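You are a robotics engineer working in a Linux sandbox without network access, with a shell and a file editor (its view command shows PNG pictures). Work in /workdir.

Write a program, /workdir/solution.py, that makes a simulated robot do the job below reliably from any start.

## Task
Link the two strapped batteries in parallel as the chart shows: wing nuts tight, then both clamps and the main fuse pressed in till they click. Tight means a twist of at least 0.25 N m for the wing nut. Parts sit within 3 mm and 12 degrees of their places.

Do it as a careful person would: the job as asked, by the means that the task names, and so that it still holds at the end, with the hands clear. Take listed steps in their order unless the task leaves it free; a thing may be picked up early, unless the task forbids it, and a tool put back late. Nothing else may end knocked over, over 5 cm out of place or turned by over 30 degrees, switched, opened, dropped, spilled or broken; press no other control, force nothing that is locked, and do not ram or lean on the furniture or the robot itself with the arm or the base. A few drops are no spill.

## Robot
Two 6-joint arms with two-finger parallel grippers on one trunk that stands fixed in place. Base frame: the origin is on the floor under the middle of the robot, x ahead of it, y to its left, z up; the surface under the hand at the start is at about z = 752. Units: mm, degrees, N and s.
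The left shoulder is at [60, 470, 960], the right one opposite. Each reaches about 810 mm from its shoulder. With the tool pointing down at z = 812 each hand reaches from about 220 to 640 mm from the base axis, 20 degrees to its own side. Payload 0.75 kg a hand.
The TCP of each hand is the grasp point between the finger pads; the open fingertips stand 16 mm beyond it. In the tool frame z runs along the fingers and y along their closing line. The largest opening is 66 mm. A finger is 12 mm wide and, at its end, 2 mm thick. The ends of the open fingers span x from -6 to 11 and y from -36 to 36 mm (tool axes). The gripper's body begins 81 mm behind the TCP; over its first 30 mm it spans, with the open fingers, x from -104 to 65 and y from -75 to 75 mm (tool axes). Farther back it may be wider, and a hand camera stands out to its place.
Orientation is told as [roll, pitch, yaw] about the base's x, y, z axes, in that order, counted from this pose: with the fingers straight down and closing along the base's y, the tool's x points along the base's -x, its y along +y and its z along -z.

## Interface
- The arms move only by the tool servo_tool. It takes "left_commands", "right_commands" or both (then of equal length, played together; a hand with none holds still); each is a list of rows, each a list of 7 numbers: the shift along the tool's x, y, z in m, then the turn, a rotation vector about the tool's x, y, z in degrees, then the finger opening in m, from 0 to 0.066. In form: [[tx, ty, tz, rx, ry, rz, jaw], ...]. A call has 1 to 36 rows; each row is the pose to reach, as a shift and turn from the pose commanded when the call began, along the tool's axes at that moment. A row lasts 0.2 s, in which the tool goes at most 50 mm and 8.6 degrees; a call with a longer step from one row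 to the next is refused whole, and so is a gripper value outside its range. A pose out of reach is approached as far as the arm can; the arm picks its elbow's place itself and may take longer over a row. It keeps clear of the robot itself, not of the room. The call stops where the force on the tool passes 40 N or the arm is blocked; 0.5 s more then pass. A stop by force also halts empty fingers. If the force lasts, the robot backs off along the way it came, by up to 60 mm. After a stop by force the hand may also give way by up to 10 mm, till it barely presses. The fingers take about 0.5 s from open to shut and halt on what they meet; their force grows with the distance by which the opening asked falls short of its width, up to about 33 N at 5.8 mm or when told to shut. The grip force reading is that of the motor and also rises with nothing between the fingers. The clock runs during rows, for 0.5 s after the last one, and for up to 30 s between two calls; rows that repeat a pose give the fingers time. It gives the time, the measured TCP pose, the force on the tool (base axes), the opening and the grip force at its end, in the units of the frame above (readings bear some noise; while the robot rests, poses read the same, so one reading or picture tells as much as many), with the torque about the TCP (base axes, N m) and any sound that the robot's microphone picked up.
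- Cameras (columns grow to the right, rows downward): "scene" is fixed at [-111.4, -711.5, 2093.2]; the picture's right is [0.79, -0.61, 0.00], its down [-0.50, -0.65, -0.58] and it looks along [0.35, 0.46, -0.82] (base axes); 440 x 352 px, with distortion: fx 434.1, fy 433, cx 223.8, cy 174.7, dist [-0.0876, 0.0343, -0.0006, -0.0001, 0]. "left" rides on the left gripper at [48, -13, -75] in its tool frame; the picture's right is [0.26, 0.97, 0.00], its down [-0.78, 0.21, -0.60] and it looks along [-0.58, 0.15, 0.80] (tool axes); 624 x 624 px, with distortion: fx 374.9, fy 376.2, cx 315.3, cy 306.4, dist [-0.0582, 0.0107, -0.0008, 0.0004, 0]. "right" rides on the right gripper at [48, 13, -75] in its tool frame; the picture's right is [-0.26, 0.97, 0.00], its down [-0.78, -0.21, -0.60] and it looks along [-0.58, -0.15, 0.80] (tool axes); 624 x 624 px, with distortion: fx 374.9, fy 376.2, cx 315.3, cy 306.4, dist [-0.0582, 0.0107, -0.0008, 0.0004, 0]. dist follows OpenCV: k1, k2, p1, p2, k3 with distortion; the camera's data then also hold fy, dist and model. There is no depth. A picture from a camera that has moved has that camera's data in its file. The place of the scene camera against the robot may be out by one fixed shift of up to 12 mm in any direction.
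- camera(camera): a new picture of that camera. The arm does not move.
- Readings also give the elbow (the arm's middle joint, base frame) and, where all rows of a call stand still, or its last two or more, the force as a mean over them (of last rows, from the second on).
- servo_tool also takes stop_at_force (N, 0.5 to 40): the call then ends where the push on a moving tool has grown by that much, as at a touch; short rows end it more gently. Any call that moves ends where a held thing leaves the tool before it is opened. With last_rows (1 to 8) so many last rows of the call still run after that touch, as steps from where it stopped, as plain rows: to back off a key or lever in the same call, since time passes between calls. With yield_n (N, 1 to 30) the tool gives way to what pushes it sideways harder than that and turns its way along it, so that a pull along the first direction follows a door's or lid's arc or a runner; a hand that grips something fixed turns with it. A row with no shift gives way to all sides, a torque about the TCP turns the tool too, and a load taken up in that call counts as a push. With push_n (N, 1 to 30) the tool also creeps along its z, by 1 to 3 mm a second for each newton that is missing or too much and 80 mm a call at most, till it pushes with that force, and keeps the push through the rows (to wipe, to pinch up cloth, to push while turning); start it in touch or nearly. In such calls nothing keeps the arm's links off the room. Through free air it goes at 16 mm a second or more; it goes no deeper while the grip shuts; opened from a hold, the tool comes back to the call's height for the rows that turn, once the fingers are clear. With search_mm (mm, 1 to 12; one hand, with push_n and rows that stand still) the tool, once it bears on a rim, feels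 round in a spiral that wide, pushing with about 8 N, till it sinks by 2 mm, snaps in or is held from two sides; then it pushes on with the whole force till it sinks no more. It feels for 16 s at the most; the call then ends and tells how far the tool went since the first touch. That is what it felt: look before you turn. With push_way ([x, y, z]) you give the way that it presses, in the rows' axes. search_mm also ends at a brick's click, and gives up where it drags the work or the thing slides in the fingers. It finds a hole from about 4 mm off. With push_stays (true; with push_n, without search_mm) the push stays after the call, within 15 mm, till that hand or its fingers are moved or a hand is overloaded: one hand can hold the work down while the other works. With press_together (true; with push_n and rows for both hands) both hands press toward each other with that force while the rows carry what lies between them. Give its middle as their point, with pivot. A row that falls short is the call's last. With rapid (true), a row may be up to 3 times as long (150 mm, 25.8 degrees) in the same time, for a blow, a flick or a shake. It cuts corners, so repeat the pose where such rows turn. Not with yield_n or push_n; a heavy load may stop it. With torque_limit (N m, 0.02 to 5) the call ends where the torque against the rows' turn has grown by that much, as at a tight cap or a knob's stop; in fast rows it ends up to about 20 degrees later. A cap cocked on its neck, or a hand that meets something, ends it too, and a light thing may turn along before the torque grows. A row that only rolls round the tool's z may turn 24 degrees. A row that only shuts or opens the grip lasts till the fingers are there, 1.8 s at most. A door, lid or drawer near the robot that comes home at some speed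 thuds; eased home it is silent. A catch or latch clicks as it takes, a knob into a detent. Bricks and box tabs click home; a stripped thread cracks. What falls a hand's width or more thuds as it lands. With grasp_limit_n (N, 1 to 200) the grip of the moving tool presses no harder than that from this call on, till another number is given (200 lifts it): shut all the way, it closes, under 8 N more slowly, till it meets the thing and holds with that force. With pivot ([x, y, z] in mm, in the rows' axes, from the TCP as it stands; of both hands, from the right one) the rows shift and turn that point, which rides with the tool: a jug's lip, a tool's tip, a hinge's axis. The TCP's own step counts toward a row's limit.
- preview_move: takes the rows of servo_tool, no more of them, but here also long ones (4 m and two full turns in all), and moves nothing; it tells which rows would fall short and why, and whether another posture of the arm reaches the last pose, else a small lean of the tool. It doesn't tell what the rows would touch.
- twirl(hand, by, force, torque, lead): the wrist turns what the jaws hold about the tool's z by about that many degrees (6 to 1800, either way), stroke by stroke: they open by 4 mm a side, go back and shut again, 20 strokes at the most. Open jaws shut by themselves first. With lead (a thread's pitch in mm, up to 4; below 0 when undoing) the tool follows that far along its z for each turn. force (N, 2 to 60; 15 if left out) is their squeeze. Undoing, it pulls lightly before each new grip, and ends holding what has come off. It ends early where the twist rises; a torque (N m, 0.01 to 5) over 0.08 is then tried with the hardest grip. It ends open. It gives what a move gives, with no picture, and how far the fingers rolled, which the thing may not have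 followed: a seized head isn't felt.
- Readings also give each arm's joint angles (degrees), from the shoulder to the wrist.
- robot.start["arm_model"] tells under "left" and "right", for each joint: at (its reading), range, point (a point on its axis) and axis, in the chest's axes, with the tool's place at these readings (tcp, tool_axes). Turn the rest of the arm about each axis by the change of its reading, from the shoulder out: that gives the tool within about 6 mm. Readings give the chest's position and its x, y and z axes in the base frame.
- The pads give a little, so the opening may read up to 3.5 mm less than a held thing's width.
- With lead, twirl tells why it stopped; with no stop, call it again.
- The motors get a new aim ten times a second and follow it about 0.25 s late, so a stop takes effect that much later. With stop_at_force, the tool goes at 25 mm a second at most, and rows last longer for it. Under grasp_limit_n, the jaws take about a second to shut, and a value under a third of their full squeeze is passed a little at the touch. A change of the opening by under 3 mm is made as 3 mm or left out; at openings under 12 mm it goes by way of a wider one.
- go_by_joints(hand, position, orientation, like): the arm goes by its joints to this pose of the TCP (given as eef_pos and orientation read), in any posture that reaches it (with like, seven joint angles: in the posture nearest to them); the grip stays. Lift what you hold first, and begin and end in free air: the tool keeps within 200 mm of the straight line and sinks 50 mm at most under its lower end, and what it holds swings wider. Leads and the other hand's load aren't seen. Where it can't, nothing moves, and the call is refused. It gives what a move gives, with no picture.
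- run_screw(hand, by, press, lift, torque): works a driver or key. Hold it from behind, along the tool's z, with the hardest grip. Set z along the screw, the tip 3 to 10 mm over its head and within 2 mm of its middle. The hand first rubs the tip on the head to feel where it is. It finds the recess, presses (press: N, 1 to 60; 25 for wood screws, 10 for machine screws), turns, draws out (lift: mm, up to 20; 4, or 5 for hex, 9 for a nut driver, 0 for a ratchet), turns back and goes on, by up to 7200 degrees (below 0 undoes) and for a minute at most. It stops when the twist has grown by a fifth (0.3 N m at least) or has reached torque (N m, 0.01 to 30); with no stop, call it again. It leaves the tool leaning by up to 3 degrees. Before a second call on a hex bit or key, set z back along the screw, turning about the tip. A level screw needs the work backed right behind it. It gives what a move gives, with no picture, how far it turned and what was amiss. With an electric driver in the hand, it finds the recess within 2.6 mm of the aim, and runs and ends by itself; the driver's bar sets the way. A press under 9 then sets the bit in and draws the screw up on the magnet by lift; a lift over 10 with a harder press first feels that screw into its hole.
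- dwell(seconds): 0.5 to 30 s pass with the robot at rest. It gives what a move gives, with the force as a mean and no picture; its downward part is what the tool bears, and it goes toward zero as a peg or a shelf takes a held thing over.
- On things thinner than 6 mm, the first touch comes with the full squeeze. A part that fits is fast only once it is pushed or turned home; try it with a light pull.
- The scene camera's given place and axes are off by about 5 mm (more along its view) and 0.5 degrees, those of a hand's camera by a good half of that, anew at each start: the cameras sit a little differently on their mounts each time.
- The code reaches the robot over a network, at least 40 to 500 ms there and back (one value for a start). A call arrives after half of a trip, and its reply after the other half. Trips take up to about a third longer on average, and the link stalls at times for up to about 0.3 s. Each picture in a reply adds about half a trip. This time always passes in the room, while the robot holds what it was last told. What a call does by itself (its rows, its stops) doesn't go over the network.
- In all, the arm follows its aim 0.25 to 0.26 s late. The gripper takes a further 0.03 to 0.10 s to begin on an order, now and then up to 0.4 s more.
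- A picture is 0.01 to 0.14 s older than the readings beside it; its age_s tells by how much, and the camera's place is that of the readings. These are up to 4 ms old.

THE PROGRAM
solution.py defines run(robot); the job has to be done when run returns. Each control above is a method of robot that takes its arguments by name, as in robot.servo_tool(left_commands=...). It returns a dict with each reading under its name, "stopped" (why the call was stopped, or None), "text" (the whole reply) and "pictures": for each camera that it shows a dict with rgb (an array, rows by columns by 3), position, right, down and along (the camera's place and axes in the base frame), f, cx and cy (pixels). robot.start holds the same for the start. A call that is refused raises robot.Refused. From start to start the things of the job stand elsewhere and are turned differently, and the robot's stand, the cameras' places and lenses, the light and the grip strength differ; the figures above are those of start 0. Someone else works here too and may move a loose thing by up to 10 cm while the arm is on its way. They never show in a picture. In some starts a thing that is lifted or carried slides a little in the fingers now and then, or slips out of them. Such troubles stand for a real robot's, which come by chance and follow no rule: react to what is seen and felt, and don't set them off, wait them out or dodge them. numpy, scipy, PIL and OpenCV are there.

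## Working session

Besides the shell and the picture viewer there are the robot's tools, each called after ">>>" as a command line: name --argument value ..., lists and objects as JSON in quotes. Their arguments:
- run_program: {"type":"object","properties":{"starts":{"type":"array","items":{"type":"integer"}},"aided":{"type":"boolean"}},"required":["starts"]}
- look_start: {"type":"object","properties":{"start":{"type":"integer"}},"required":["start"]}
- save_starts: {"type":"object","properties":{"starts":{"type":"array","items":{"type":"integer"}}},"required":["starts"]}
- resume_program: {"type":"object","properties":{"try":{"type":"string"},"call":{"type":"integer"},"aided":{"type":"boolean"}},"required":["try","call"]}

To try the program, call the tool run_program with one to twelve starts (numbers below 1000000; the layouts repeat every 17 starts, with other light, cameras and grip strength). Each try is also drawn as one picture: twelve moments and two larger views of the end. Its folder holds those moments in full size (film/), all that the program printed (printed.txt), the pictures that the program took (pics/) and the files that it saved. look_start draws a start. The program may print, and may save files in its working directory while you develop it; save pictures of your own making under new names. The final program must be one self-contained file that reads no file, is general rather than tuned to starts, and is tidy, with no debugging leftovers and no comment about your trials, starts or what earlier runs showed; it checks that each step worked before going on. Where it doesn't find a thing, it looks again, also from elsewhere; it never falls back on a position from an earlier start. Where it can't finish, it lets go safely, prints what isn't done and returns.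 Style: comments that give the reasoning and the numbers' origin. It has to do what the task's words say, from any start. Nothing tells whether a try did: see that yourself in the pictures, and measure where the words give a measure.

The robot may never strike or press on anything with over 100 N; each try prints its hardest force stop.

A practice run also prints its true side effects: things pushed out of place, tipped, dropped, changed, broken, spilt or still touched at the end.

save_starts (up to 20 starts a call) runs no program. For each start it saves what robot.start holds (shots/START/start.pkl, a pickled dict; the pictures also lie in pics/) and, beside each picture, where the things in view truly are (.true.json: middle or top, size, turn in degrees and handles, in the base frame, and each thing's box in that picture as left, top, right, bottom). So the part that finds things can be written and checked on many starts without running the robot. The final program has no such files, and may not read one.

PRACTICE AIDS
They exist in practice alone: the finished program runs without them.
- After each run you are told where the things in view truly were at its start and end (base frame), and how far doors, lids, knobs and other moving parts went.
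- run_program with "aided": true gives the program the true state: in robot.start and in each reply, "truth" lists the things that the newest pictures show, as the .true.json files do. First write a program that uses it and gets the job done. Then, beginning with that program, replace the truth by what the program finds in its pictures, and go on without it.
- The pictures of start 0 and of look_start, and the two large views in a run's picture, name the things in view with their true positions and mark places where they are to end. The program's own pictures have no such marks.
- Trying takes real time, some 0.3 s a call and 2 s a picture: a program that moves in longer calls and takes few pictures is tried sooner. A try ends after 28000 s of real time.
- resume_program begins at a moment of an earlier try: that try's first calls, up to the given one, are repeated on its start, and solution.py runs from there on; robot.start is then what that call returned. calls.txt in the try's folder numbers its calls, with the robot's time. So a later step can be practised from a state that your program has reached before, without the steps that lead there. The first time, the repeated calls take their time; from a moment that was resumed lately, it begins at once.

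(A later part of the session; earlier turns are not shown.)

```bash
cd /workdir; cat src/p1_geom.py src/p2_vision.py src/p3_models.py
```

```text
from collections import namedtuple

import cv2
import numpy as np
from scipy.optimize import least_squares, minimize
from scipy.spatial import ConvexHull
from scipy.spatial.transform import Rotation

# ------------------------------------------------------------------ poses
# A pose is a 4 x 4 matrix (mm). A small change of one is six numbers: a shift (mm) and a turn
# about its own origin (a rotation vector in degrees), both along the outer frame's axes.

X, Y, Z = np.eye(3)
HANDS = ("left", "right")
SIDE = {"left": 1.0, "right": -1.0}
DOWN = np.diag([-1.0, 1.0, -1.0])       # the tool's axes at orientation [0, 0, 0]
inv = np.linalg.inv
norm = np.linalg.norm


def unit(v):
    return v / np.maximum(norm(v, axis=-1, keepdims=True), 1e-9)


def turn(vector):
    return Rotation.from_rotvec(vector, degrees=True).as_matrix()


def turn_of(rotation):
    return Rotation.from_matrix(rotation).as_rotvec(degrees=True)


def pose(place=(0, 0, 0), rotation=np.eye(3)):
    result = np.eye(4)
    result[:3, :3], result[:3, 3] = rotation, place
    return result


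def upright(place, yaw=0.0):
    return pose(place, turn(Z * yaw))


def at(frame, points):
    return np.asarray(points, float) @ frame[:3, :3].T + frame[:3, 3]


def shifted(frame, shift):
    return pose(frame[:3, 3] + shift, frame[:3, :3])


def nudged(frame, change):
    return pose(frame[:3, 3] + change[:3], turn(change[3:]) @ frame[:3, :3])


def change_to(start, end):
    return np.r_[end[:3, 3] - start[:3, 3], turn_of(end[:3, :3] @ start[:3, :3].T)]


def turned_about(frame, point, vector):
    rotation = turn(vector)
    return pose(point + rotation @ (frame[:3, 3] - point), rotation @ frame[:3, :3])


def heading(vector):
    return np.degrees(np.arctan2(vector[1], vector[0]))


def way(yaw):
    return turn(Z * yaw)[:, 0]


def wrap(angle, period=360.0):
    return (angle + period / 2) % period - period / 2


def angle_between(a, b):
    return np.degrees(np.arccos(np.clip(unit(a) @ unit(b), -1, 1)))


def in_axes(covariance, rotation):
    """The covariance of a pose change, given along the rotation's axes, in the outer frame's."""
    both = np.kron(np.eye(2), rotation)
    return both @ covariance @ both.T


def carried(covariance, offset):
    """The covariance of a pose change, told about a point this far from its origin."""
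    lever = np.eye(6)
    lever[:3, 3:] = np.cross(np.radians(np.eye(3)), offset).T
    return lever @ covariance @ lever.T


def spread(*sigmas):
    return np.diag(np.square(sigmas, dtype=float))


# ------------------------------------------------------------------ the arms' kinematics
# Lengths and joint ranges from robot.start["arm_model"]; the joint that never moves is left out.

UPPER_ARM, FOREARM, WRIST_TO_TCP = np.array([60.0, 0.0, 300.0]), 300.0, 199.7
FULL_REACH = norm(UPPER_ARM) + FOREARM
JOINT_LOW = np.array([-175, -104, 2, -175, -105, -175])
JOINT_HIGH = np.array([175, 70, 178, 175, 126, 175])


def shoulder(hand):
    return np.array([60.0, 470.0 * SIDE[hand], 960.0])


def _about_y(angle):
    return np.array([[np.cos(angle), 0, np.sin(angle)], [0, 1, 0], [-np.sin(angle), 0, np.cos(angle)]])


def _about_z(angle):
    return np.array([[np.cos(angle), -np.sin(angle), 0], [np.sin(angle), np.cos(angle), 0], [0, 0, 1]])


def forward(hand, joints):
    q, sense = np.radians(joints), -SIDE[hand]
    upper = _about_z(sense * q[0]) @ _about_y(q[1])
    lower = upper @ _about_y(q[2])
    tool = lower @ _about_z(sense * q[3]) @ _about_y(q[4]) @ _about_z(sense * q[5])
    return pose(shoulder(hand) + upper @ UPPER_ARM + lower[:, 2] * FOREARM + tool[:, 2] * WRIST_TO_TCP, tool)


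def stretch(hand, tool):
    """The distance from the shoulder to the wrist."""
    return norm(tool[:3, 3] - tool[:3, 2] * WRIST_TO_TCP - shoulder(hand))


def backward(hand, tool):
    """The joints for a pose, elbow up; beyond the reach, those of the stretched arm."""
    wrist = tool[:3, 3] - tool[:3, 2] * WRIST_TO_TCP - shoulder(hand)
    upper, crank, sense = norm(UPPER_ARM), np.arctan2(UPPER_ARM[0], UPPER_ARM[2]), -SIDE[hand]
    bend = np.arccos(np.clip((wrist @ wrist - upper ** 2 - FOREARM ** 2) / (2 * upper * FOREARM), -1, 1))
    swing = np.arctan2(wrist[1], wrist[0])
    lean = (np.arctan2(norm(wrist[:2]), wrist[2]) - crank
            - np.arctan2(FOREARM * np.sin(bend), upper + FOREARM * np.cos(bend)))
    rest = (_about_z(swing) @ _about_y(lean + bend + crank)).T @ tool[:3, :3]
    return np.degrees([sense * swing, lean, bend + crank, sense * np.arctan2(rest[1, 2], rest[0, 2]),
                       np.arccos(np.clip(rest[2, 2], -1, 1)), sense * np.arctan2(rest[2, 1], -rest[2, 0])])


def aimed(place, yaw=0.0, tilt=0.0, toward=None):
    """A tool pose: fingers down, turned by yaw, then leant so that they point out toward a heading."""
    lean = turn(np.cross(way(yaw if toward is None else toward), Z) * tilt)
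    return pose(place, lean @ turn(Z * yaw) @ DOWN)


# ------------------------------------------------------------------ shapes and their edges
# Things are found by laying a wire model over a picture and pulling its edges onto the picture's.
# An edge's kind says how its inner side differs from its outer one.

ANY, LIGHT, DARK, RED, YELLOW, BLUE, UNRED, UNYELLOW, HIDDEN = range(9)
KIND_CHANNEL = np.array([0, 0, 0, 1, 2, 2, 1, 2])       # brightness, redness, yellowness
KIND_SIGN = np.array([0, 1, -1, 1, 1, -1, -1, -1])
CHANNELS = np.array([[0.33, 0.34, 0.33], [1.0, -1.0, 0.0], [0.5, 0.5, -1.0]], np.float32)


class Shape:
    """Edge samples plus the convex solids that may hide them."""

    def __init__(self, step=2.0):
        self.step = step
        self.rows, self.cones, self.solids = [], [], []

    def _add(self, points, tangent, out, face1, face2, outline, crease):
        vectors = np.broadcast_arrays(points, tangent, out, face1, face2)
        self.rows.append(np.c_[np.hstack(vectors), np.tile([outline, crease], (len(points), 1))])

    def _fractions(self, length, step=None):
        count = max(1, int(round(length / (step or self.step))))
        return (np.arange(count)[:, None] + 0.5) / count

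    def line(self, a, b, out, kind, step=None):
        """An edge that shows from every side."""
        a, b = np.asarray(a, float), np.asarray(b, float)
        self._add(a + (b - a) * self._fractions(norm(b - a), step), unit(b - a), out, 0 * Z, 0 * Z, kind, kind)
        return self

    def mark(self, corners, kind, sides=None, step=None):
        """A flat figure that faces up, its corners listed counter-clockwise."""
        corners = np.asarray(corners, float)
        for i in sides or range(len(corners)):
            a, b = corners[i], corners[(i + 1) % len(corners)]
            self._add(a + (b - a) * self._fractions(norm(b - a), step), unit(b - a),
                      np.cross(unit(b - a), Z), Z, -Z, kind, HIDDEN)
        return self

    def rim(self, centre, face, radius, outline, crease=ANY, wall=1, step=None, arc=(0, 360)):
        """The round edge of a face: its outer edge (wall 1), a hole's (-1) or a flat mark's (0)."""
        face = unit(np.asarray(face, float))
        first = X if abs(face[0]) < 0.9 else Z
        span = np.radians(arc[1] - arc[0])
        angles = np.radians(arc[0]) + span * self._fractions(span * radius, step)
        radial = np.cos(angles) * first + np.sin(angles) * np.cross(face, first)
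        self._add(centre + radius * radial, np.cross(face, radial), radial, face,
                  radial if wall > 0 else -face, outline, crease)
        return self

    def band(self, centre, axis, radius, kind):
        """A line round a level cylinder; the axis points from the line's inner side to its outer one."""
        angles = 2 * np.pi * self._fractions(2 * np.pi * radius)
        radial = np.cos(angles) * Z + np.sin(angles) * np.cross(axis, Z)
        self._add(centre + radius * radial, np.cross(axis, radial), axis, radial, -radial, kind, HIDDEN)
        return self

    def cone(self, a, b, radius_a, radius_b, kind, solid=True, step=None):
        """The side of a cylinder or cone; its outline depends on the eye's place."""
        a, b = np.asarray(a, float), np.asarray(b, float)
        if kind != HIDDEN:
            self.cones.append((a, b, radius_a, radius_b, kind, self._fractions(norm(b - a), step)))
        if solid:
            axis = unit(b - a)
            first = X if abs(axis[0]) < 0.9 else Z
            angles = np.arange(12)[:, None] * np.pi / 6
            radial = np.cos(angles) * first + np.sin(angles) * np.cross(axis, first)
            self.block(np.r_[a + radius_a * radial, b + radius_b * radial], HIDDEN, HIDDEN)
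        return self

    def block(self, corners, outline, crease=ANY, step=None, keep=None):
        """A convex solid; keep(points) picks the part of its edges that is really there."""
        corners = np.asarray(corners, float)
        hull = ConvexHull(corners)
        self.solids.append(np.unique(hull.equations.round(6), axis=0))
        if outline == HIDDEN and crease == HIDDEN:
            return self
        edges = {}
        for i, triangle in enumerate(hull.simplices):
            for k, j in enumerate(hull.neighbors[i]):
                if j > i and hull.equations[i, :3] @ hull.equations[j, :3] < 0.95:
                    edges[tuple(sorted(np.delete(triangle, k)))] = hull.equations[[i, j], :3]
        for (i, j), faces in sorted(edges.items()):
            a, b = corners[i], corners[j]
            points = a + (b - a) * self._fractions(norm(b - a), step)
            points = points[keep(points)] if keep else points
            self._add(points, unit(b - a), faces.sum(0), *faces, outline, crease)
        return self

    def samples(self, eye):
        """Points, tangents, outward directions and kinds of the edges, seen from the eye."""
        rows = np.concatenate(self.rows) if self.rows else np.zeros((0, 17))
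        to_eye = unit(eye - rows[:, :3])
        facing = [(rows[:, k:k + 3] * to_eye).sum(1) for k in (9, 12)]
        kinds = np.where(np.minimum(*facing) > 0.08, rows[:, 16], rows[:, 15])
        kinds[(np.maximum(*facing) < 0.08) & rows[:, 9:12].any(1)] = HIDDEN
        parts = [np.c_[rows[:, :9], kinds]]
        for a, b, radius_a, radius_b, kind, fractions in self.cones:
            axis = unit(b - a)
            across = eye - a - axis * ((eye - a) @ axis)
            radius_at_eye = radius_a + (radius_b - radius_a) * ((eye - a) @ axis) / norm(b - a)
            lean = radius_at_eye / max(norm(across), 1e-6)
            for side in (1, -1):
                radial = (np.clip(lean, -1, 1) * unit(across)
                          + side * np.sqrt(max(0, 1 - lean ** 2)) * np.cross(axis, unit(across)))
                start, end = a + radius_a * radial, b + radius_b * radial
                rest = np.r_[unit(end - start), radial, kind if abs(lean) < 0.7 else HIDDEN]
                parts.append(np.c_[start + (end - start) * fractions, np.tile(rest, (len(fractions), 1))])
        rows = np.concatenate(parts)
        return rows[:, :3], rows[:, 3:6], rows[:, 6:9], rows[:, 9].astype(int)

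    def hides(self, eye, points, margin=-0.25):
        """Which of the points lie behind a solid, grown by the margin."""
        hidden = np.zeros(len(points), bool)
        for planes in self.solids:
            start = planes[:, :3] @ eye + planes[:, 3] - margin
            rate = (points - eye) @ planes[:, :3].T
            with np.errstate(divide="ignore", invalid="ignore"):
                crossing = -start / rate
            enters = np.where(rate < 0, crossing, 0).max(1)
            leaves = np.where(rate >= 0, crossing, 1).min(1)
            hidden |= np.maximum(enters, 0) < np.minimum(leaves, 1)
        return hidden


def box(xs, ys, zs):
    return np.array([(x, y, z) for x in xs for y in ys for z in zs], float)


def rectangle(x0, x1, y0, y1, z):
    return np.array([(x0, y0, z), (x1, y0, z), (x1, y1, z), (x0, y1, z)], float)


# A fitted pose; share is the part of the visible edge samples that found their edge, count their number.
Match = namedtuple("Match", "pose information share count")


class Picture:
    """One camera picture, with the search for edges in it. Points are in the camera's frame."""

    def __init__(self, data):
        self.rgb = np.ascontiguousarray(data["rgb"])
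        self.focal = np.array([data["f"], data.get("fy", data["f"])])
        self.centre = np.array([data["cx"], data["cy"]])
        self.dist = np.array(data.get("dist", np.zeros(5)), float)
        self.size = np.array(self.rgb.shape[1::-1])
        self.channels = cv2.GaussianBlur(self.rgb.astype(np.float32), (0, 0), 0.7) @ CHANNELS.T
        self._slopes = {}
        self.screens = []                # (shape, its pose in the camera's frame, margin): in the way

    def pixels(self, points):
        flat = points[..., :2] / np.maximum(points[..., 2:], 5.0)
        x, y = flat[..., 0], flat[..., 1]
        k1, k2, p1, p2 = self.dist[:4]
        r2 = np.minimum(x * x + y * y, 2.0)
        skew = np.stack([2 * p1 * x * y + p2 * (r2 + 2 * x * x), p1 * (r2 + 2 * y * y) + 2 * p2 * x * y], -1)
        return (flat * (1 + k1 * r2 + k2 * r2 ** 2)[..., None] + skew) * self.focal + self.centre

    def rays(self, pixels):
        matrix = np.array([[self.focal[0], 0, self.centre[0]], [0, self.focal[1], self.centre[1]], [0, 0, 1]])
        flat = cv2.undistortPoints(np.asarray(pixels, float).reshape(-1, 1, 2), matrix, self.dist)[:, 0]
        return np.c_[flat, np.ones(len(flat))]

    def shows(self, points, border=4):
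        pixels = self.pixels(points)
        seen = (points[:, 2] > 20) & (pixels > border).all(1) & (pixels < self.size - 1 - border).all(1)
        for shape, frame, margin in self.screens:
            back = inv(frame)
            seen[seen] = ~shape.hides(back[:3, 3], at(back, points[seen]), margin)
        return seen

    def outline(self, shape, frame):
        """The shape's visible edge samples: index, point, pixel, outward normal in the picture, kind."""
        eye = inv(frame)[:3, 3]
        points, tangents, outs, kinds = shape.samples(eye)
        index = np.flatnonzero((kinds != HIDDEN) & self.shows(at(frame, points)))
        index = index[~shape.hides(eye, points[index])]
        pixels, ahead, beside = (self.pixels(at(frame, points[index] + 0.2 * step))
                                 for step in (0, tangents[index], outs[index]))
        normals = unit(ahead - pixels)[:, ::-1] * [1, -1]
        normals *= np.where((normals * (beside - pixels)).sum(1) < 0, -1, 1)[:, None]
        return index, points[index], pixels, normals, kinds[index]

    def edges(self, pixels, normals, kinds, reach):
        """For each sample, how far along its normal the likeliest edge lies, and how clear it is (0 to 1)."""
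        half = int(np.ceil(reach)) + 2
        steps = np.arange(-half, half + 1.0)
        tangents = normals[:, ::-1] * [1, -1]
        grid = pixels[:, None] + steps[:, None] * normals[:, None]
        profile = np.mean([cv2.remap(self.channels, (grid + side * tangents[:, None]).astype(np.float32), None,
                                     cv2.INTER_LINEAR, borderMode=cv2.BORDER_REPLICATE)
                           for side in (-1.3, 0, 1.3)], 0)
        rows = np.arange(len(pixels))
        values = profile[rows, :, KIND_CHANNEL[kinds]]
        # Contrast as a share of the brightness there, so that shade and sunlight weigh alike.
        fall = (values[:, :-2] - values[:, 2:]) / (profile[:, :, 0].mean(1, keepdims=True) + 25)
        fall = np.where(KIND_SIGN[kinds, None] == 0, abs(fall), fall * KIND_SIGN[kinds, None])
        middle = fall[:, 1:-1]
        peaks = (middle >= fall[:, :-2]) & (middle > fall[:, 2:]) & (middle > 0)
        merit = peaks * np.sqrt(abs(middle)) * np.exp(-0.7 * (steps[2:-2] / reach) ** 2)
        best = merit.argmax(1)
        before, top, after = (fall[rows, best + k] for k in range(3))
        offset = steps[best + 2] + np.clip(0.5 * (after - before) / np.maximum(2 * top - before - after, 1e-6), -1, 1)
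        # Grain makes steps of about 2 %; from 8 % on an edge is beyond doubt.
        return offset, np.clip((top - 0.02) / 0.06, 0, 1) * peaks[rows, best]

    def slopes(self, blur):
        """The channels' gradients at this blur, as shares of the brightness."""
        if blur not in self._slopes:
            smooth = cv2.GaussianBlur(self.channels, (0, 0), blur)
            level = cv2.GaussianBlur(self.channels[..., :1], (0, 0), 2 * blur)[..., None] + 25
            self._slopes[blur] = np.stack([2 * blur * np.gradient(smooth, axis=k) / level for k in (1, 0)], -1)
        return self._slopes[blur]

    def _motion(self, frame, points):
        """How the points' pixels move with each of the six changes of the pose."""
        placed = at(frame, points)
        moves = [np.tile(axis, (len(points), 1)) for axis in np.eye(3)]
        moves += [np.cross(np.radians(axis), placed - frame[:3, 3]) for axis in np.eye(3)]
        return (self.pixels(placed + 0.01 * np.array(moves)) - self.pixels(placed)).transpose(1, 2, 0) / 0.01

    def candidates(self, shape, guess, covariance, keep):
        """Likely poses near the guess, from random tries on the blurred picture, and how near they are (px)."""
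        _, points, pixels, normals, kinds = self.outline(shape, guess)
        if len(points) < 8:
            return [], 0
        some = np.linspace(0, len(points) - 1, min(len(points), 90)).astype(int)
        points, pixels, normals, kinds = points[some], pixels[some], normals[some], kinds[some]
        root = np.linalg.cholesky(covariance + 1e-9 * np.eye(6))
        motion = self._motion(guess, points) @ root
        doubt = np.median(norm(np.einsum("ni,nik->nk", normals, motion), axis=1))
        if doubt < 2:
            return [guess], 2 + 1.5 * doubt
        blur = 1.5 if doubt < 12 else 2.5
        slopes = self.slopes(blur)
        random = np.random.default_rng(0)

        def merit(tries):
            moved = pixels + (tries @ motion.reshape(-1, 6).T).reshape(len(tries), -1, 2)
            u, v = np.clip(np.rint(moved), 0, self.size - 1).astype(int).transpose(2, 0, 1)
            slope = slopes[v, u, KIND_CHANNEL[kinds]]
            fall = -(slope * normals).sum(-1)
            fall = np.where(KIND_SIGN[kinds] == 0, abs(fall), fall * KIND_SIGN[kinds])
            askew = abs(slope[..., 0] * normals[:, 1] - slope[..., 1] * normals[:, 0])
            return np.sqrt(np.clip((fall - askew) / 0.2, 0, 1)).mean(1) - 0.003 * (tries ** 2).sum(1)

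        tries = 1.2 * random.standard_normal((int(np.clip(25 * doubt ** 2, 600, 9000)), 6))
        best = tries[np.argsort(-merit(tries))[:24]]
        for scatter in (0.25, 0.15, 0.08):
            near = best[:, None] + scatter * random.standard_normal((len(best), 50, 6))
            near[:, 0] = best
            best = near[np.arange(len(best)), merit(near.reshape(-1, 6)).reshape(len(best), -1).argmax(1)]
        chosen = []
        for one in best[np.argsort(-merit(best))]:
            if all(norm(motion @ (one - other), axis=1).mean() > 2 * blur for other in chosen):
                chosen.append(one)
        return [nudged(guess, root @ one) for one in chosen[:keep]], 2.5 * blur

    def refine(self, shape, frame, guess, covariance, reach):
        """Pulls the pose onto the edges. Gives it with its information matrix and the edges' support."""
        prior = inv(covariance + 1e-9 * np.eye(6))
        for reach in (reach, max(0.6 * reach, 2.5), 2.5, 2.0):
            _, points, pixels, normals, kinds = self.outline(shape, frame)
            if len(points) < 8:
                return Match(frame, np.zeros((6, 6)), 0.0, 0.0)
            offsets, clear = self.edges(pixels, normals, kinds, reach)
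            motion = np.einsum("ni,nik->nk", normals, self._motion(frame, points))
            step = np.zeros(6)
            for softness in (1.0, 0.5, 0.3, 0.3):
                # Neighbouring samples err together: each counts for 0.7 px, and 80 of them at most.
                weights = clear / (1 + ((offsets - motion @ step) / (softness * reach)) ** 2) ** 2
                weights *= min(1, 80 / len(points)) / 0.7 ** 2
                information = motion.T @ (motion * weights[:, None])
                step = np.linalg.solve(information + prior,
                                       motion.T @ (weights * offsets) + prior @ change_to(frame, guess))
            frame = nudged(frame, step)
        support = clear * np.exp(-((offsets - motion @ step) / 1.3) ** 2)
        return Match(frame, information, support.mean(), support.sum())

    def match(self, shape, guesses, covariance, keep=3):
        """The shape's best pose near any of the guesses."""
        best = Match(guesses[0], np.zeros((6, 6)), 0.0, 0.0)
        for guess in guesses:
            starts, reach = self.candidates(shape, guess, covariance, keep)
            for start in starts:
                found = self.refine(shape, start, guess, covariance, reach)
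                if found.share * np.sqrt(found.count) > best.share * np.sqrt(best.count):
                    best = found
        return best


# ------------------------------------------------------------------ the things' shapes (mm)
# Sizes were measured from calibrated close-up pictures of the parts.

# The battery pair's frame: between the four studs, level with the washers' tops; the + end is at -x.
STUD_X, POST_X, TERMINAL_Y = 135.0, 75.0, 100.0
STUD_HEIGHT, POST_HEIGHT = 13.0, 17.0
TABLE_BELOW_WASHERS = 182.0


def plus_sign(long, half):
    arm = np.array([(long, -half), (long, half), (half, half)])
    return np.concatenate([arm @ turn(Z * -90 * k)[:2, :2] for k in range(4)])


def battery_shape():
    shape = Shape(4.0)
    plus = plus_sign(13.8, 3.3)
    for y in (TERMINAL_Y, -TERMINAL_Y):
        for end in (1, -1):
            stud, post = np.array([end * STUD_X, y, 0]), np.array([end * POST_X, y, 0])
            shape.rim(stud, Z, 10.72, YELLOW, wall=0, step=2.5)
            shape.cone(stud, stud + Z * 11.8, 4.04, 4.04, UNYELLOW, step=2.5)
            shape.cone(post, post + Z * 16, 7.9, 7.9, HIDDEN).rim(post + Z * 16, Z, 7.9, LIGHT, LIGHT, step=2.5)
        shape.mark(rectangle(-141, -64.5, y - 15.2, y + 15.2, -0.25), RED, [0, 2])
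        shape.mark(rectangle(-149.9, -55.5, y - 6, y + 6, -0.25), RED, [1, 3])
        shape.mark(np.c_[plus + [-STUD_X, y + 55], np.full(12, -1.7)], RED, step=3)
        shape.mark(rectangle(STUD_X - 3.45, STUD_X + 3.45, y + 41.1, y + 68.9, -1.7), LIGHT, step=3)
        shape.mark(rectangle(-12.5, 13.1, y - 70, y + 70, 11), BLUE, [1, 3], step=8)
    return shape


FINGER_TIP_Z = 16.0
FINGER_TIP_X = (0.0, 10.0)


def finger_shape(opening):
    """Both fingers in the tool's frame. Their inner faces lean, so that the tips meet first."""
    shape = Shape()
    far, near = (np.array([x, 0, FINGER_TIP_Z]) for x in FINGER_TIP_X)
    far_root, near_root = far + [-14.7, 4.0, -40], near + [8.0, 18.1, -40]
    wedge = np.array([far, near, far + 2.6 * (far_root - far), near + 1.5 * (near_root - near),
                      near + [9.2, 5.6, -56], far + [-38, 45, -104], near + [9, 45, -104], near + [9, 10, -104]])
    bulge = box((0, near[0] + 12), (6, 42), (-40, -85))
    for mirror in ([1, 1, 1], [1, -1, 1]):
        def put(points):
            return (points + Y * opening / 2) * mirror
        for a, b, out in ((far, near, Z), (far, far_root, -X - Y), (near + 0.3 * Y, near_root, X + Y)):
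            shape.line(put(a + 0.05 * (b - a)), put(b - 0.05 * (b - a)), out * mirror, DARK, step=2.0)
        shape.block(put(wedge), HIDDEN, HIDDEN).block(put(bulge), HIDDEN, HIDDEN)
    return shape


# A ring lug: under the ring's middle, with x toward the cable.
LUG_PLATE, SLEEVE_AXIS, SLEEVE_RADIUS, SLEEVE_X = 1.8, 5.8, 6.45, (24.3, 52.3)


def lug_shape(kind):
    start, end = (np.array([x, 0, SLEEVE_AXIS]) for x in SLEEVE_X)
    shape = Shape(2.0).rim(Z * LUG_PLATE, Z, 10.6, ANY, ANY, arc=(42, 318))
    shape.rim(Z * LUG_PLATE, Z, 4.65, ANY, ANY, wall=-1, step=1.5)
    shape.mark(rectangle(9, 19, -6.8, 6.8, LUG_PLATE), ANY, [0, 2])
    shape.cone(start - 5.3 * X, start, 6.0, 6.0, ANY).cone(start, end, SLEEVE_RADIUS, SLEEVE_RADIUS, kind)
    return shape.rim(start, -X, SLEEVE_RADIUS, kind, kind, step=1.5).rim(end, X, SLEEVE_RADIUS, kind, HIDDEN, step=1.5)


# A wing nut: under its hole, with x along the wings.
HUB_RADIUS, HUB_HEIGHT, WING_TIP, WING_TOP, WING_HALF = 8.5, 11.2, 18.9, 22.9, 1.9


def nut_shape():
    top = Z * HUB_HEIGHT
    shape = Shape(1.5).cone(0 * Z, top, HUB_RADIUS, HUB_RADIUS, ANY).rim(top, Z, HUB_RADIUS, ANY, ANY)
    shape.rim(top, Z, 4.43, DARK, DARK, wall=-1, step=1.0).rim(0 * Z, -Z, HUB_RADIUS, ANY, HIDDEN)
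    wing = ((5.3, HUB_HEIGHT), (12.0, WING_TOP), (WING_TIP, WING_TOP), (18.65, 11.55), (7.0, 1.3))
    for end in (1, -1):
        shape.block([(end * x, y, z) for x, z in wing for y in (-WING_HALF, WING_HALF)], ANY, ANY,
                    keep=lambda points: (points[:, 2] > HUB_HEIGHT + 0.4) | (abs(points[:, 0]) > HUB_RADIUS))
    return shape


# A push-on clamp: under its cap, with x toward the cable.
CAP_RADIUS, CAP_HEIGHT = 15.4, 24.0


def clamp_shape(kind):
    shoulder_z = Z * (CAP_HEIGHT - 2.3)
    shape = Shape(2.5).cone(0 * Z, shoulder_z, CAP_RADIUS, CAP_RADIUS, kind)
    shape.rim(shoulder_z, Z, CAP_RADIUS, kind, HIDDEN).rim(0 * Z, -Z, CAP_RADIUS, kind, HIDDEN)
    shape.cone((12, 0, 8.7), (44, 0, 8.7), 7.05, 7.05, HIDDEN).cone((18, 0, 8.7), (44, 0, 8.7), 7.05, 7.05, kind)
    sign = plus_sign(6.4, 1.53) if kind == RED else rectangle(-6.4, 6.4, -1.53, 1.53, 0)[:, :2]
    return shape.mark(np.c_[sign, np.full(len(sign), CAP_HEIGHT)], LIGHT, step=1.5)


# The fuse: its middle, with x along it.
FUSE_RADIUS, FUSE_HALF, LABEL_HALF = 11.1, 29.0, 17.85


def fuse_shape():
    shape = Shape(2.5).cone(-X * LABEL_HALF, X * LABEL_HALF, 10.6, 10.6, YELLOW)
    for end in (X, -X):
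        shape.cone(end * LABEL_HALF, end * FUSE_HALF, FUSE_RADIUS, FUSE_RADIUS, ANY)
        shape.rim(end * FUSE_HALF, end, FUSE_RADIUS, ANY, ANY).band(end * LABEL_HALF, end, 10.7, YELLOW)
    return shape


# The fuse holder: the middle of its box's top, with y along the fuse and the feed cable toward -x.
HOLDER_HEIGHT, CLIP_FLOOR, CLIP_TOP, CLIP_Y = 22.0, 3.0, 19.5, (18.25, 29.45)


def holder_shape():
    shape = Shape(2.0).block(box((-29.7, 29.7), (-50.1, 50.1), (-HOLDER_HEIGHT - 1, 0)), DARK, HIDDEN, step=5)
    for end in (1, -1):
        ys = end * np.array(CLIP_Y)
        shape.rim((21, end * 42.5, 1.7), Z, 3.9, LIGHT, wall=0, step=1.5)
        for side in (1, -1):
            leaf = ((11.65, 0), (13.7, 0), (14.1, CLIP_TOP), (12.5, CLIP_TOP))
            shape.block([(side * x, y, z) for x, z in leaf for y in ys], RED, HIDDEN,
                        keep=lambda points: (abs(points[:, 0]) > 13) | (points[:, 2] > 10))
        shape.block(box((-7.15, 7.15), (end * 30.6, end * 32.7), (0, 16)), RED, HIDDEN)
        shape.block(box((-11.65, 11.65), ys, (0, CLIP_FLOOR)), HIDDEN, HIDDEN)
    return shape


BATTERIES, NUT, FUSE, HOLDER = battery_shape(), nut_shape(), fuse_shape(), holder_shape()
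LUGS = {"red": lug_shape(RED), "black": lug_shape(DARK)}
CLAMPS = {"red": clamp_shape(RED), "black": clamp_shape(DARK)}
```

```bash
cd /workdir; cat src/p4_calib.py src/p5_motion.py src/p6_job.py
```

```text
# ------------------------------------------------------------------ calibration
# The motors read each joint with a fixed error (degrees at the wrist), and each hand camera sits a
# few mm off its given place. A Kalman filter learns both, with the batteries' pose, from every
# picture that shows the batteries or the fingers.

ARM_NOISE = spread(0.5, 0.5, 0.5, 0.12, 0.12, 0.12)     # what fixed errors leave unexplained


class Calibration:
    JOINTS = {"left": slice(0, 6), "right": slice(12, 18)}
    MOUNT = {"left": slice(6, 12), "right": slice(18, 24)}
    BANK = slice(24, 28)                                # x, y, z and yaw of the battery pair

    def __init__(self, mounts):
        self.given_mounts = mounts
        # The task puts the batteries' tray at about z = 752; their washers are 170 mm higher.
        self.state = np.r_[np.zeros(24), 450.0, 0.0, 922.0, 0.0]
        arm = [0.6, 0.7, 0.9, 2.5, 2.5, 2.5, 2.5, 2.5, 2.5, 0.35, 0.35, 0.35]
        self.covariance = spread(*arm, *arm, 150, 150, 2, 5)

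    def true_tool(self, hand, read, joints, state=None):
        errors = (self.state if state is None else state)[self.JOINTS[hand]]
        return forward(hand, joints + errors) @ inv(forward(hand, joints)) @ read

    def read_tool(self, hand, tool):
        """What the motors read when the tool truly has this pose."""
        joints = backward(hand, tool)
        return forward(hand, joints - self.state[self.JOINTS[hand]]) @ inv(forward(hand, joints)) @ tool

    def mount(self, hand, state=None):
        return nudged(self.given_mounts[hand], (self.state if state is None else state)[self.MOUNT[hand]])

    def bank(self, state=None):
        x, y, z, yaw = (self.state if state is None else state)[self.BANK]
        return upright((x, y, z), yaw)

    def _slope(self, model, state):
        frame = model(state)
        steps = 1e-3 * np.eye(len(state))
        return frame, np.array([change_to(frame, model(state + step)) for step in steps]).T / 1e-3

    def expect(self, model):
        """The pose that model(state) gives, with its covariance."""
        frame, slope = self._slope(model, self.state)
        return frame, slope @ self.covariance @ slope.T

    def learn(self, model, match, noise):
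        """Takes in a measured pose, unless it lies far outside what is known (6 sigma)."""
        weight = match.information @ inv(np.eye(6) + noise @ match.information)
        known, state = inv(self.covariance), self.state
        for _ in range(3):
            frame, slope = self._slope(model, state)
            total = known + slope.T @ weight @ slope
            miss = change_to(frame, match.pose)
            step = np.linalg.solve(total, slope.T @ weight @ miss + known @ (self.state - state))
            state, miss = state + step, miss - slope @ step
        surprise = miss @ weight @ miss + (state - self.state) @ known @ (state - self.state)
        if surprise < 36:
            self.state, self.covariance = state, inv(total)
        return surprise < 36


class View(Picture):
    """A hand camera's picture, placed in the base frame by the calibration."""

    def __init__(self, data, calibration, hand, read, joints, opening):
        super().__init__(data)
        self.calibration, self.hand, self.read, self.joints = calibration, hand, read, joints
        self.fingers = finger_shape(opening)
        self._place()

    def _camera(self, state=None):
        return (self.calibration.true_tool(self.hand, self.read, self.joints, state)
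                @ self.calibration.mount(self.hand, state))

    def _place(self):
        self.tool = self.calibration.true_tool(self.hand, self.read, self.joints)
        self.camera = self._camera()
        self.screens[:1] = [(self.fingers, inv(self.calibration.mount(self.hand)), 1.0)]

    def learn_fingers(self):
        """Measures the camera's seat on the fingers' outline; that needs a light ground behind them."""
        def model(state):
            return inv(self.calibration.mount(self.hand, state))
        guess, covariance = self.calibration.expect(model)
        noise = spread(0.2, 0.2, 0.3, 0.5, 0.5, 0.5)
        screens, self.screens = self.screens, []
        found = self.match(self.fingers, [guess], covariance + noise)
        self.screens = screens
        learnt = found.share > 0.5 and self.calibration.learn(model, found, noise)
        self._place()
        return learnt

    def _bank_model(self, state):
        return inv(self._camera(state)) @ self.calibration.bank(state)

    def bank_match(self, start=None):
        guess, covariance = self.calibration.expect(self._bank_model)
        covariance = covariance + 4 * carried(ARM_NOISE, guess[:3, 3])
        if start is not None:
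            return self.refine(BATTERIES, self.refine(BATTERIES, start, guess, covariance, 16).pose,
                               guess, covariance, 6)
        return self.match(BATTERIES, [guess], covariance)

    def learn_bank(self, found=None):
        found = found or self.bank_match()
        learnt = (found.share > 0.65 and found.count > 20 and self.calibration.learn(
            self._bank_model, found, carried(ARM_NOISE, found.pose[:3, 3])))
        self._place()
        return learnt

    def find(self, shape, guesses, covariance, keep=3):
        """Fits a shape near guesses in the base frame; the match's pose is in the base frame too."""
        back = inv(self.camera)
        found = self.match(shape, [back @ guess for guess in guesses], in_axes(covariance, back[:3, :3]), keep)
        return found._replace(pose=self.camera @ found.pose,
                              information=in_axes(found.information, self.camera[:3, :3]))

    def on_level(self, pixels, height):
        """Where the rays through these pixels meet a level plane."""
        rays = self.rays(pixels) @ self.camera[:3, :3].T
        return self.camera[:3, 3] + rays * (height - self.camera[2, 3]) / np.minimum(rays[:, 2:], -1e-3)

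    def colour_masks(self):
        """Red and yellow pixels, judged by hue so that the light's strength doesn't matter."""
        r, g, b = cv2.GaussianBlur(self.rgb.astype(np.float32), (0, 0), 1.0).transpose(2, 0, 1)
        red = (r > 1.55 * g + 8) & (g - b < 0.25 * (r - b))
        yellow = (g > 1.4 * b + 8) & (r > 0.95 * g) & (r < 1.6 * g)
        return red, yellow

    def first_bank_match(self):
        """Finds the batteries anywhere in the picture by their two brass washers on red plates."""
        red, yellow = self.colour_masks()
        count, _, stats, centres = cv2.connectedComponentsWithStats(yellow.astype(np.uint8))
        washers = []
        for (left, top, width, height, area), centre in zip(stats[1:], centres[1:]):
            around = np.s_[max(0, top - 8):top + height + 8, max(0, left - 8):left + width + 8]
            if area > 50 and red[around].mean() > 0.15:
                washers.append(self.on_level(centre, self.calibration.bank()[2, 3])[0])
        best = None
        for left in washers:
            for right in washers:
                yaw = heading(left - right) - 90
                if abs(norm(left - right) - 2 * TERMINAL_Y) < 35 and abs(yaw) < 30:
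                    start = upright((left + right) / 2 + way(yaw) * STUD_X, yaw)
                    # A camera that is not yet calibrated misjudges the distance; the washers' spacing tells it.
                    start = inv(self.camera) @ start
                    middle = at(start, -X * STUD_X)
                    found = self.bank_match(shifted(start, middle * (2 * TERMINAL_Y / norm(left - right) - 1)))
                    if best is None or found.count > best.count:
                        best = found
        return best


# ------------------------------------------------------------------ moving the arms

class Trouble(Exception):
    """A step didn't work out."""


def read_pose(reply, hand):
    rotation = Rotation.from_euler("xyz", reply[hand + "_orientation"], degrees=True).as_matrix()
    return pose(reply[hand + "_eef_pos"], rotation @ DOWN)


def camera_pose(picture):
    axes = np.array([picture["right"], picture["down"], picture["along"]]).T
    return pose(picture["position"], Rotation.from_matrix(axes).as_matrix())


def between(start, end, fraction):
    return nudged(start, fraction * change_to(start, end))


def interpolated(start, end, shift, spin):
    """Poses from after start up to end, in equal steps of at most shift mm and spin degrees."""
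    change = change_to(start, end)
    count = int(np.ceil(max(1, norm(change[:3]) / shift, norm(change[3:]) / spin) - 1e-6))
    return [between(start, end, k / count) for k in range(1, count + 1)]


# The joints are springs with dry friction. Each comes to rest short of its command by its dead band
# and sags under the weight beyond it; both were fitted to the readings of small free moves (degrees).
DEAD_BAND = np.array([0.38, 0.68, 0.34, 0.12, 0.06, 0.3])
FINGERTIP = np.array([5.0, 0.0, FINGER_TIP_Z])


def sag(joints):
    q = np.radians(joints)
    upper, lower = _about_y(q[1]), _about_y(q[1] + q[2])
    hand = 0.085 * (lower @ _about_z(q[3]) @ _about_y(q[4]))[:, 2]
    fore = 0.45 * lower[0, 2] + hand[0]
    roll = np.cross(lower[:, 2], hand)[2]
    pitch = np.cross(lower @ _about_z(q[3]) @ Y, hand)[2]
    return np.array([0, -1.65 * (0.002 * (upper @ UPPER_ARM)[0] + fore), -1.6 * fore, 10 * roll, 10 * pitch, 0])


def dead_band(step):
    """After a fast step the arm's swing carries the first joint over more than half of its dead band."""
    return DEAD_BAND * np.r_[1 - 0.3 * min(abs(step[0]), 2), np.ones(5)]


def by_wrist(hand, tool, point, place):
    """The pose that brings a point of the tool to a place with the two shoulder joints at rest.
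    They have the widest dead bands, so small or quick moves are best made without them."""
    joints, level = backward(hand, tool), tool[:3, 1]

    def miss(q):
        moved = forward(hand, np.r_[joints[:2], q])
        return np.r_[at(moved, point) - place, 100 * moved[:3, 0] @ level]
    q = joints[2:].copy()
    for _ in range(5):
        now = miss(q)
        slope = np.array([miss(q + step) - now for step in 0.01 * np.eye(4)]).T / 0.01
        q -= np.linalg.solve(slope.T @ slope + 1e-3 * np.eye(4), slope.T @ now)
    return forward(hand, np.r_[joints[:2], q])


# One row: the pose that is wanted (true), the pose that is commanded for it, and the opening.
Row = namedtuple("Row", "aim command jaw")


class Rig:
    """The robot with its latest readings and its calibration."""

    def __init__(self, robot):
        self.robot = robot
        self.reply = robot.start
        self.calibration = Calibration({
            hand: inv(read_pose(robot.start, hand)) @ camera_pose(robot.start["pictures"][hand]) for hand in HANDS})
        self.left, self.right = Arm(self, "left"), Arm(self, "right")

    def call(self, name, **arguments):
        try:
            self.reply = getattr(self.robot, name)(**arguments)
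        except self.robot.Refused as refusal:
            raise Trouble(f"the robot refused a move: {refusal}") from refusal
        return self.reply

    def play(self, paths, free=True, **options):
        """Sends {arm: rows} in calls of up to 36 rows. Gives why it stopped, or None.
        A free move touches nothing, so that its miss tells where the command really is."""
        length = max(len(rows) for rows in paths.values())
        paths = {arm: rows + rows[-1:] * (length - len(rows)) for arm, rows in paths.items()}
        for first in range(0, length, 36):
            parts = {arm: rows[first:first + 36] for arm, rows in paths.items()}
            before = {arm: backward(arm.hand, arm.read) for arm in paths}
            commands = {arm.hand + "_commands": [arm.numbers(row) for row in rows] for arm, rows in parts.items()}
            stopped = self.call("servo_tool", **commands, **options)["stopped"]
            for arm, rows in parts.items():
                arm.aim, arm.commanded, arm.jaw = rows[-1]
                if stopped or f"{arm.hand} hand out of reach" in self.reply["text"]:
                    arm.lose_track()
                elif free:
                    arm.keep_track(before[arm], rows)
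            if stopped:
                return stopped
        return None


class Arm:
    """One arm. Poses are true ones (calibrated), apart from read and commanded, which are the motors'."""

    def __init__(self, rig, hand):
        self.rig, self.hand, self.side = rig, hand, SIDE[hand]
        self.jaw = min(self.opening, 66.0)
        self.lose_track()
        self.commanded[:3, :3] = DOWN           # the arms begin with the fingers told to point straight down

    @property
    def read(self):
        return read_pose(self.rig.reply, self.hand)

    @property
    def joints(self):
        return np.delete(np.array(self.rig.reply[self.hand + "_joint angles"], float), 2)

    @property
    def opening(self):
        return self.rig.reply[self.hand + "_gripper_width"]

    @property
    def force(self):
        return np.array(self.rig.reply[self.hand + "_contact_force"], float)

    @property
    def torque(self):
        return np.array(self.rig.reply[self.hand + "_ft_torque"], float)

    @property
    def tool(self):
        return self.rig.calibration.true_tool(self.hand, self.read, self.joints)

    def look(self):
        picture = self.rig.robot.camera(camera=self.hand)["pictures"][self.hand]
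        return View(picture, self.rig.calibration, self.hand, self.read, self.joints, self.opening)

    def numbers(self, row):
        step = inv(self.commanded) @ row.command
        return [float(v) for v in (*step[:3, 3] / 1000, *turn_of(step[:3, :3]), np.clip(row.jaw, 0, 66) / 1000)]

    def rest(self, command):
        """Where the joints would come to rest under a command, if they had no friction."""
        joints = backward(self.hand, command)
        return joints - sag(joints)

    def lose_track(self):
        """Rows count from the commanded pose, which no reading gives; after a stop it has to be guessed."""
        joints = backward(self.hand, self.read)
        self.aim, self.commanded, self.doubt = self.tool, forward(self.hand, joints + sag(joints)), 1.0

    def keep_track(self, joints, rows):
        """Corrects the guess of the commanded pose by how far the joints ended from where they should."""
        for row in rows:
            rest = self.rest(row.command)
            band = dead_band(rest - joints)
            joints = np.clip(joints, rest - band, rest + band)
        miss = np.clip(joints - backward(self.hand, self.read), -3 * self.doubt, 3 * self.doubt)
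        command = backward(self.hand, self.commanded)
        self.commanded = forward(self.hand, command - self.doubt * miss) @ inv(forward(self.hand, command)) @ self.commanded
        self.doubt = max(0.4, 0.75 * self.doubt)

    def rows(self, targets, jaw=None, speed=36.0, spin=7.5, after=None, led=1.0):
        """Rows through these poses, of about speed mm and spin degrees each, led by the joints' sag and
        friction. They begin at the present aim, or follow the rows given as after."""
        rows = list(after or [])
        last = rows[-1] if rows else Row(self.aim, self.commanded, self.jaw)
        jaw = last.jaw if jaw is None else jaw
        read_tool, turn_limit = self.rig.calibration.read_tool, 8.4 if spin < 8.4 else 25.5      # rapid rows
        joints = backward(self.hand, read_tool(self.hand, last.aim) if rows else self.read)
        lead = np.clip((self.rest(last.command) - joints) / DEAD_BAND, -1, 1)
        for target in targets:
            for aim in interpolated(last.aim, target, speed, spin):
                step = backward(self.hand, read_tool(self.hand, aim)) - joints
                # A step of under 0.1 degrees is lost in the scatter of the friction: the lead changes gradually.
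                joints, lead = joints + step, np.clip(lead + step / 0.05, -1, 1)
                command = forward(self.hand, joints + sag(joints) + led * lead * dead_band(step))
                rows += [Row(aim, part, jaw) for part in interpolated(last.command, command, 49.0, turn_limit)]
                last = rows[-1]
        return rows

    def go(self, *targets, jaw=None, speed=36.0, spin=7.5, **options):
        return self.rig.play({self: self.rows(targets, jaw, speed, spin)}, **options)

    def settle(self, target, point=FINGERTIP, tolerance=0.7, tries=3):
        """Corrects what is left of the miss of a point of the tool after a free move to the target."""
        place = at(target, point)
        for _ in range(tries):
            miss = norm(place - at(self.tool, point))
            if miss < tolerance:
                break
            self.go(target if miss > 3.5 else by_wrist(self.hand, self.tool, point, place))
        self.aim = shifted(self.tool, place - at(self.tool, point))

    def grip(self, jaw, **options):
        return self.rig.play({self: [Row(self.aim, self.commanded, jaw)]}, free=False, **options)


# ------------------------------------------------------------------ the job

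TRAVEL_Z = 1030.0


class Job:
    def __init__(self, robot):
        self.rig = Rig(robot)
        self.left, self.right = self.rig.left, self.rig.right

    @property
    def bank(self):
        return self.rig.calibration.bank()

    @property
    def table(self):
        return self.bank[2, 3] - TABLE_BELOW_WASHERS

    def park_pose(self, arm):
        return aimed((330, 430 * arm.side, 1070), yaw=0, tilt=0)

    def calibrate(self):
        self.rig.play({arm: arm.rows([self.park_pose(arm)], jaw=66) for arm in (self.left, self.right)})
        for arm in (self.left, self.right):
            view = arm.look()
            print('fingers', view.learn_fingers(), self.rig.calibration.state[Calibration.MOUNT[arm.hand]])
        for arm in (self.left, self.right):
            for y in (15, -70, 100):
                arm.go(aimed((285, y + 40 * arm.side, 1115), yaw=-20 * arm.side, tilt=12))
                view = arm.look()
                found = view.first_bank_match()
                print('first', found and found[2:])
                if found and found.share > 0.7 and view.learn_bank(found):
                    break
            else:
                raise Trouble("the batteries were not found")
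            s = arm.side
            for place, yaw, tilt, toward in (((-150, 110 * s, 130), -70 * s, 0, 0), ((-170, 90 * s, 90), 50 * s, 15, 50 * s),
                                             ((0, 130 * s, 90), -10 * s, 30, -35 * s), ((-160, 100 * s, 70), -15 * s, 5, 0)):
                arm.go(aimed(at(self.bank, place), yaw, tilt, toward))
                view = arm.look()
                found = view.bank_match()
                print('bank', round(found.share, 2), int(found.count), view.learn_bank(found), self.rig.calibration.state[24:], self.rig.calibration.state[Calibration.JOINTS[arm.hand]])
            arm.go(self.park_pose(arm))
        print(self.rig.calibration.state, np.sqrt(np.diag(self.rig.calibration.covariance)))
```

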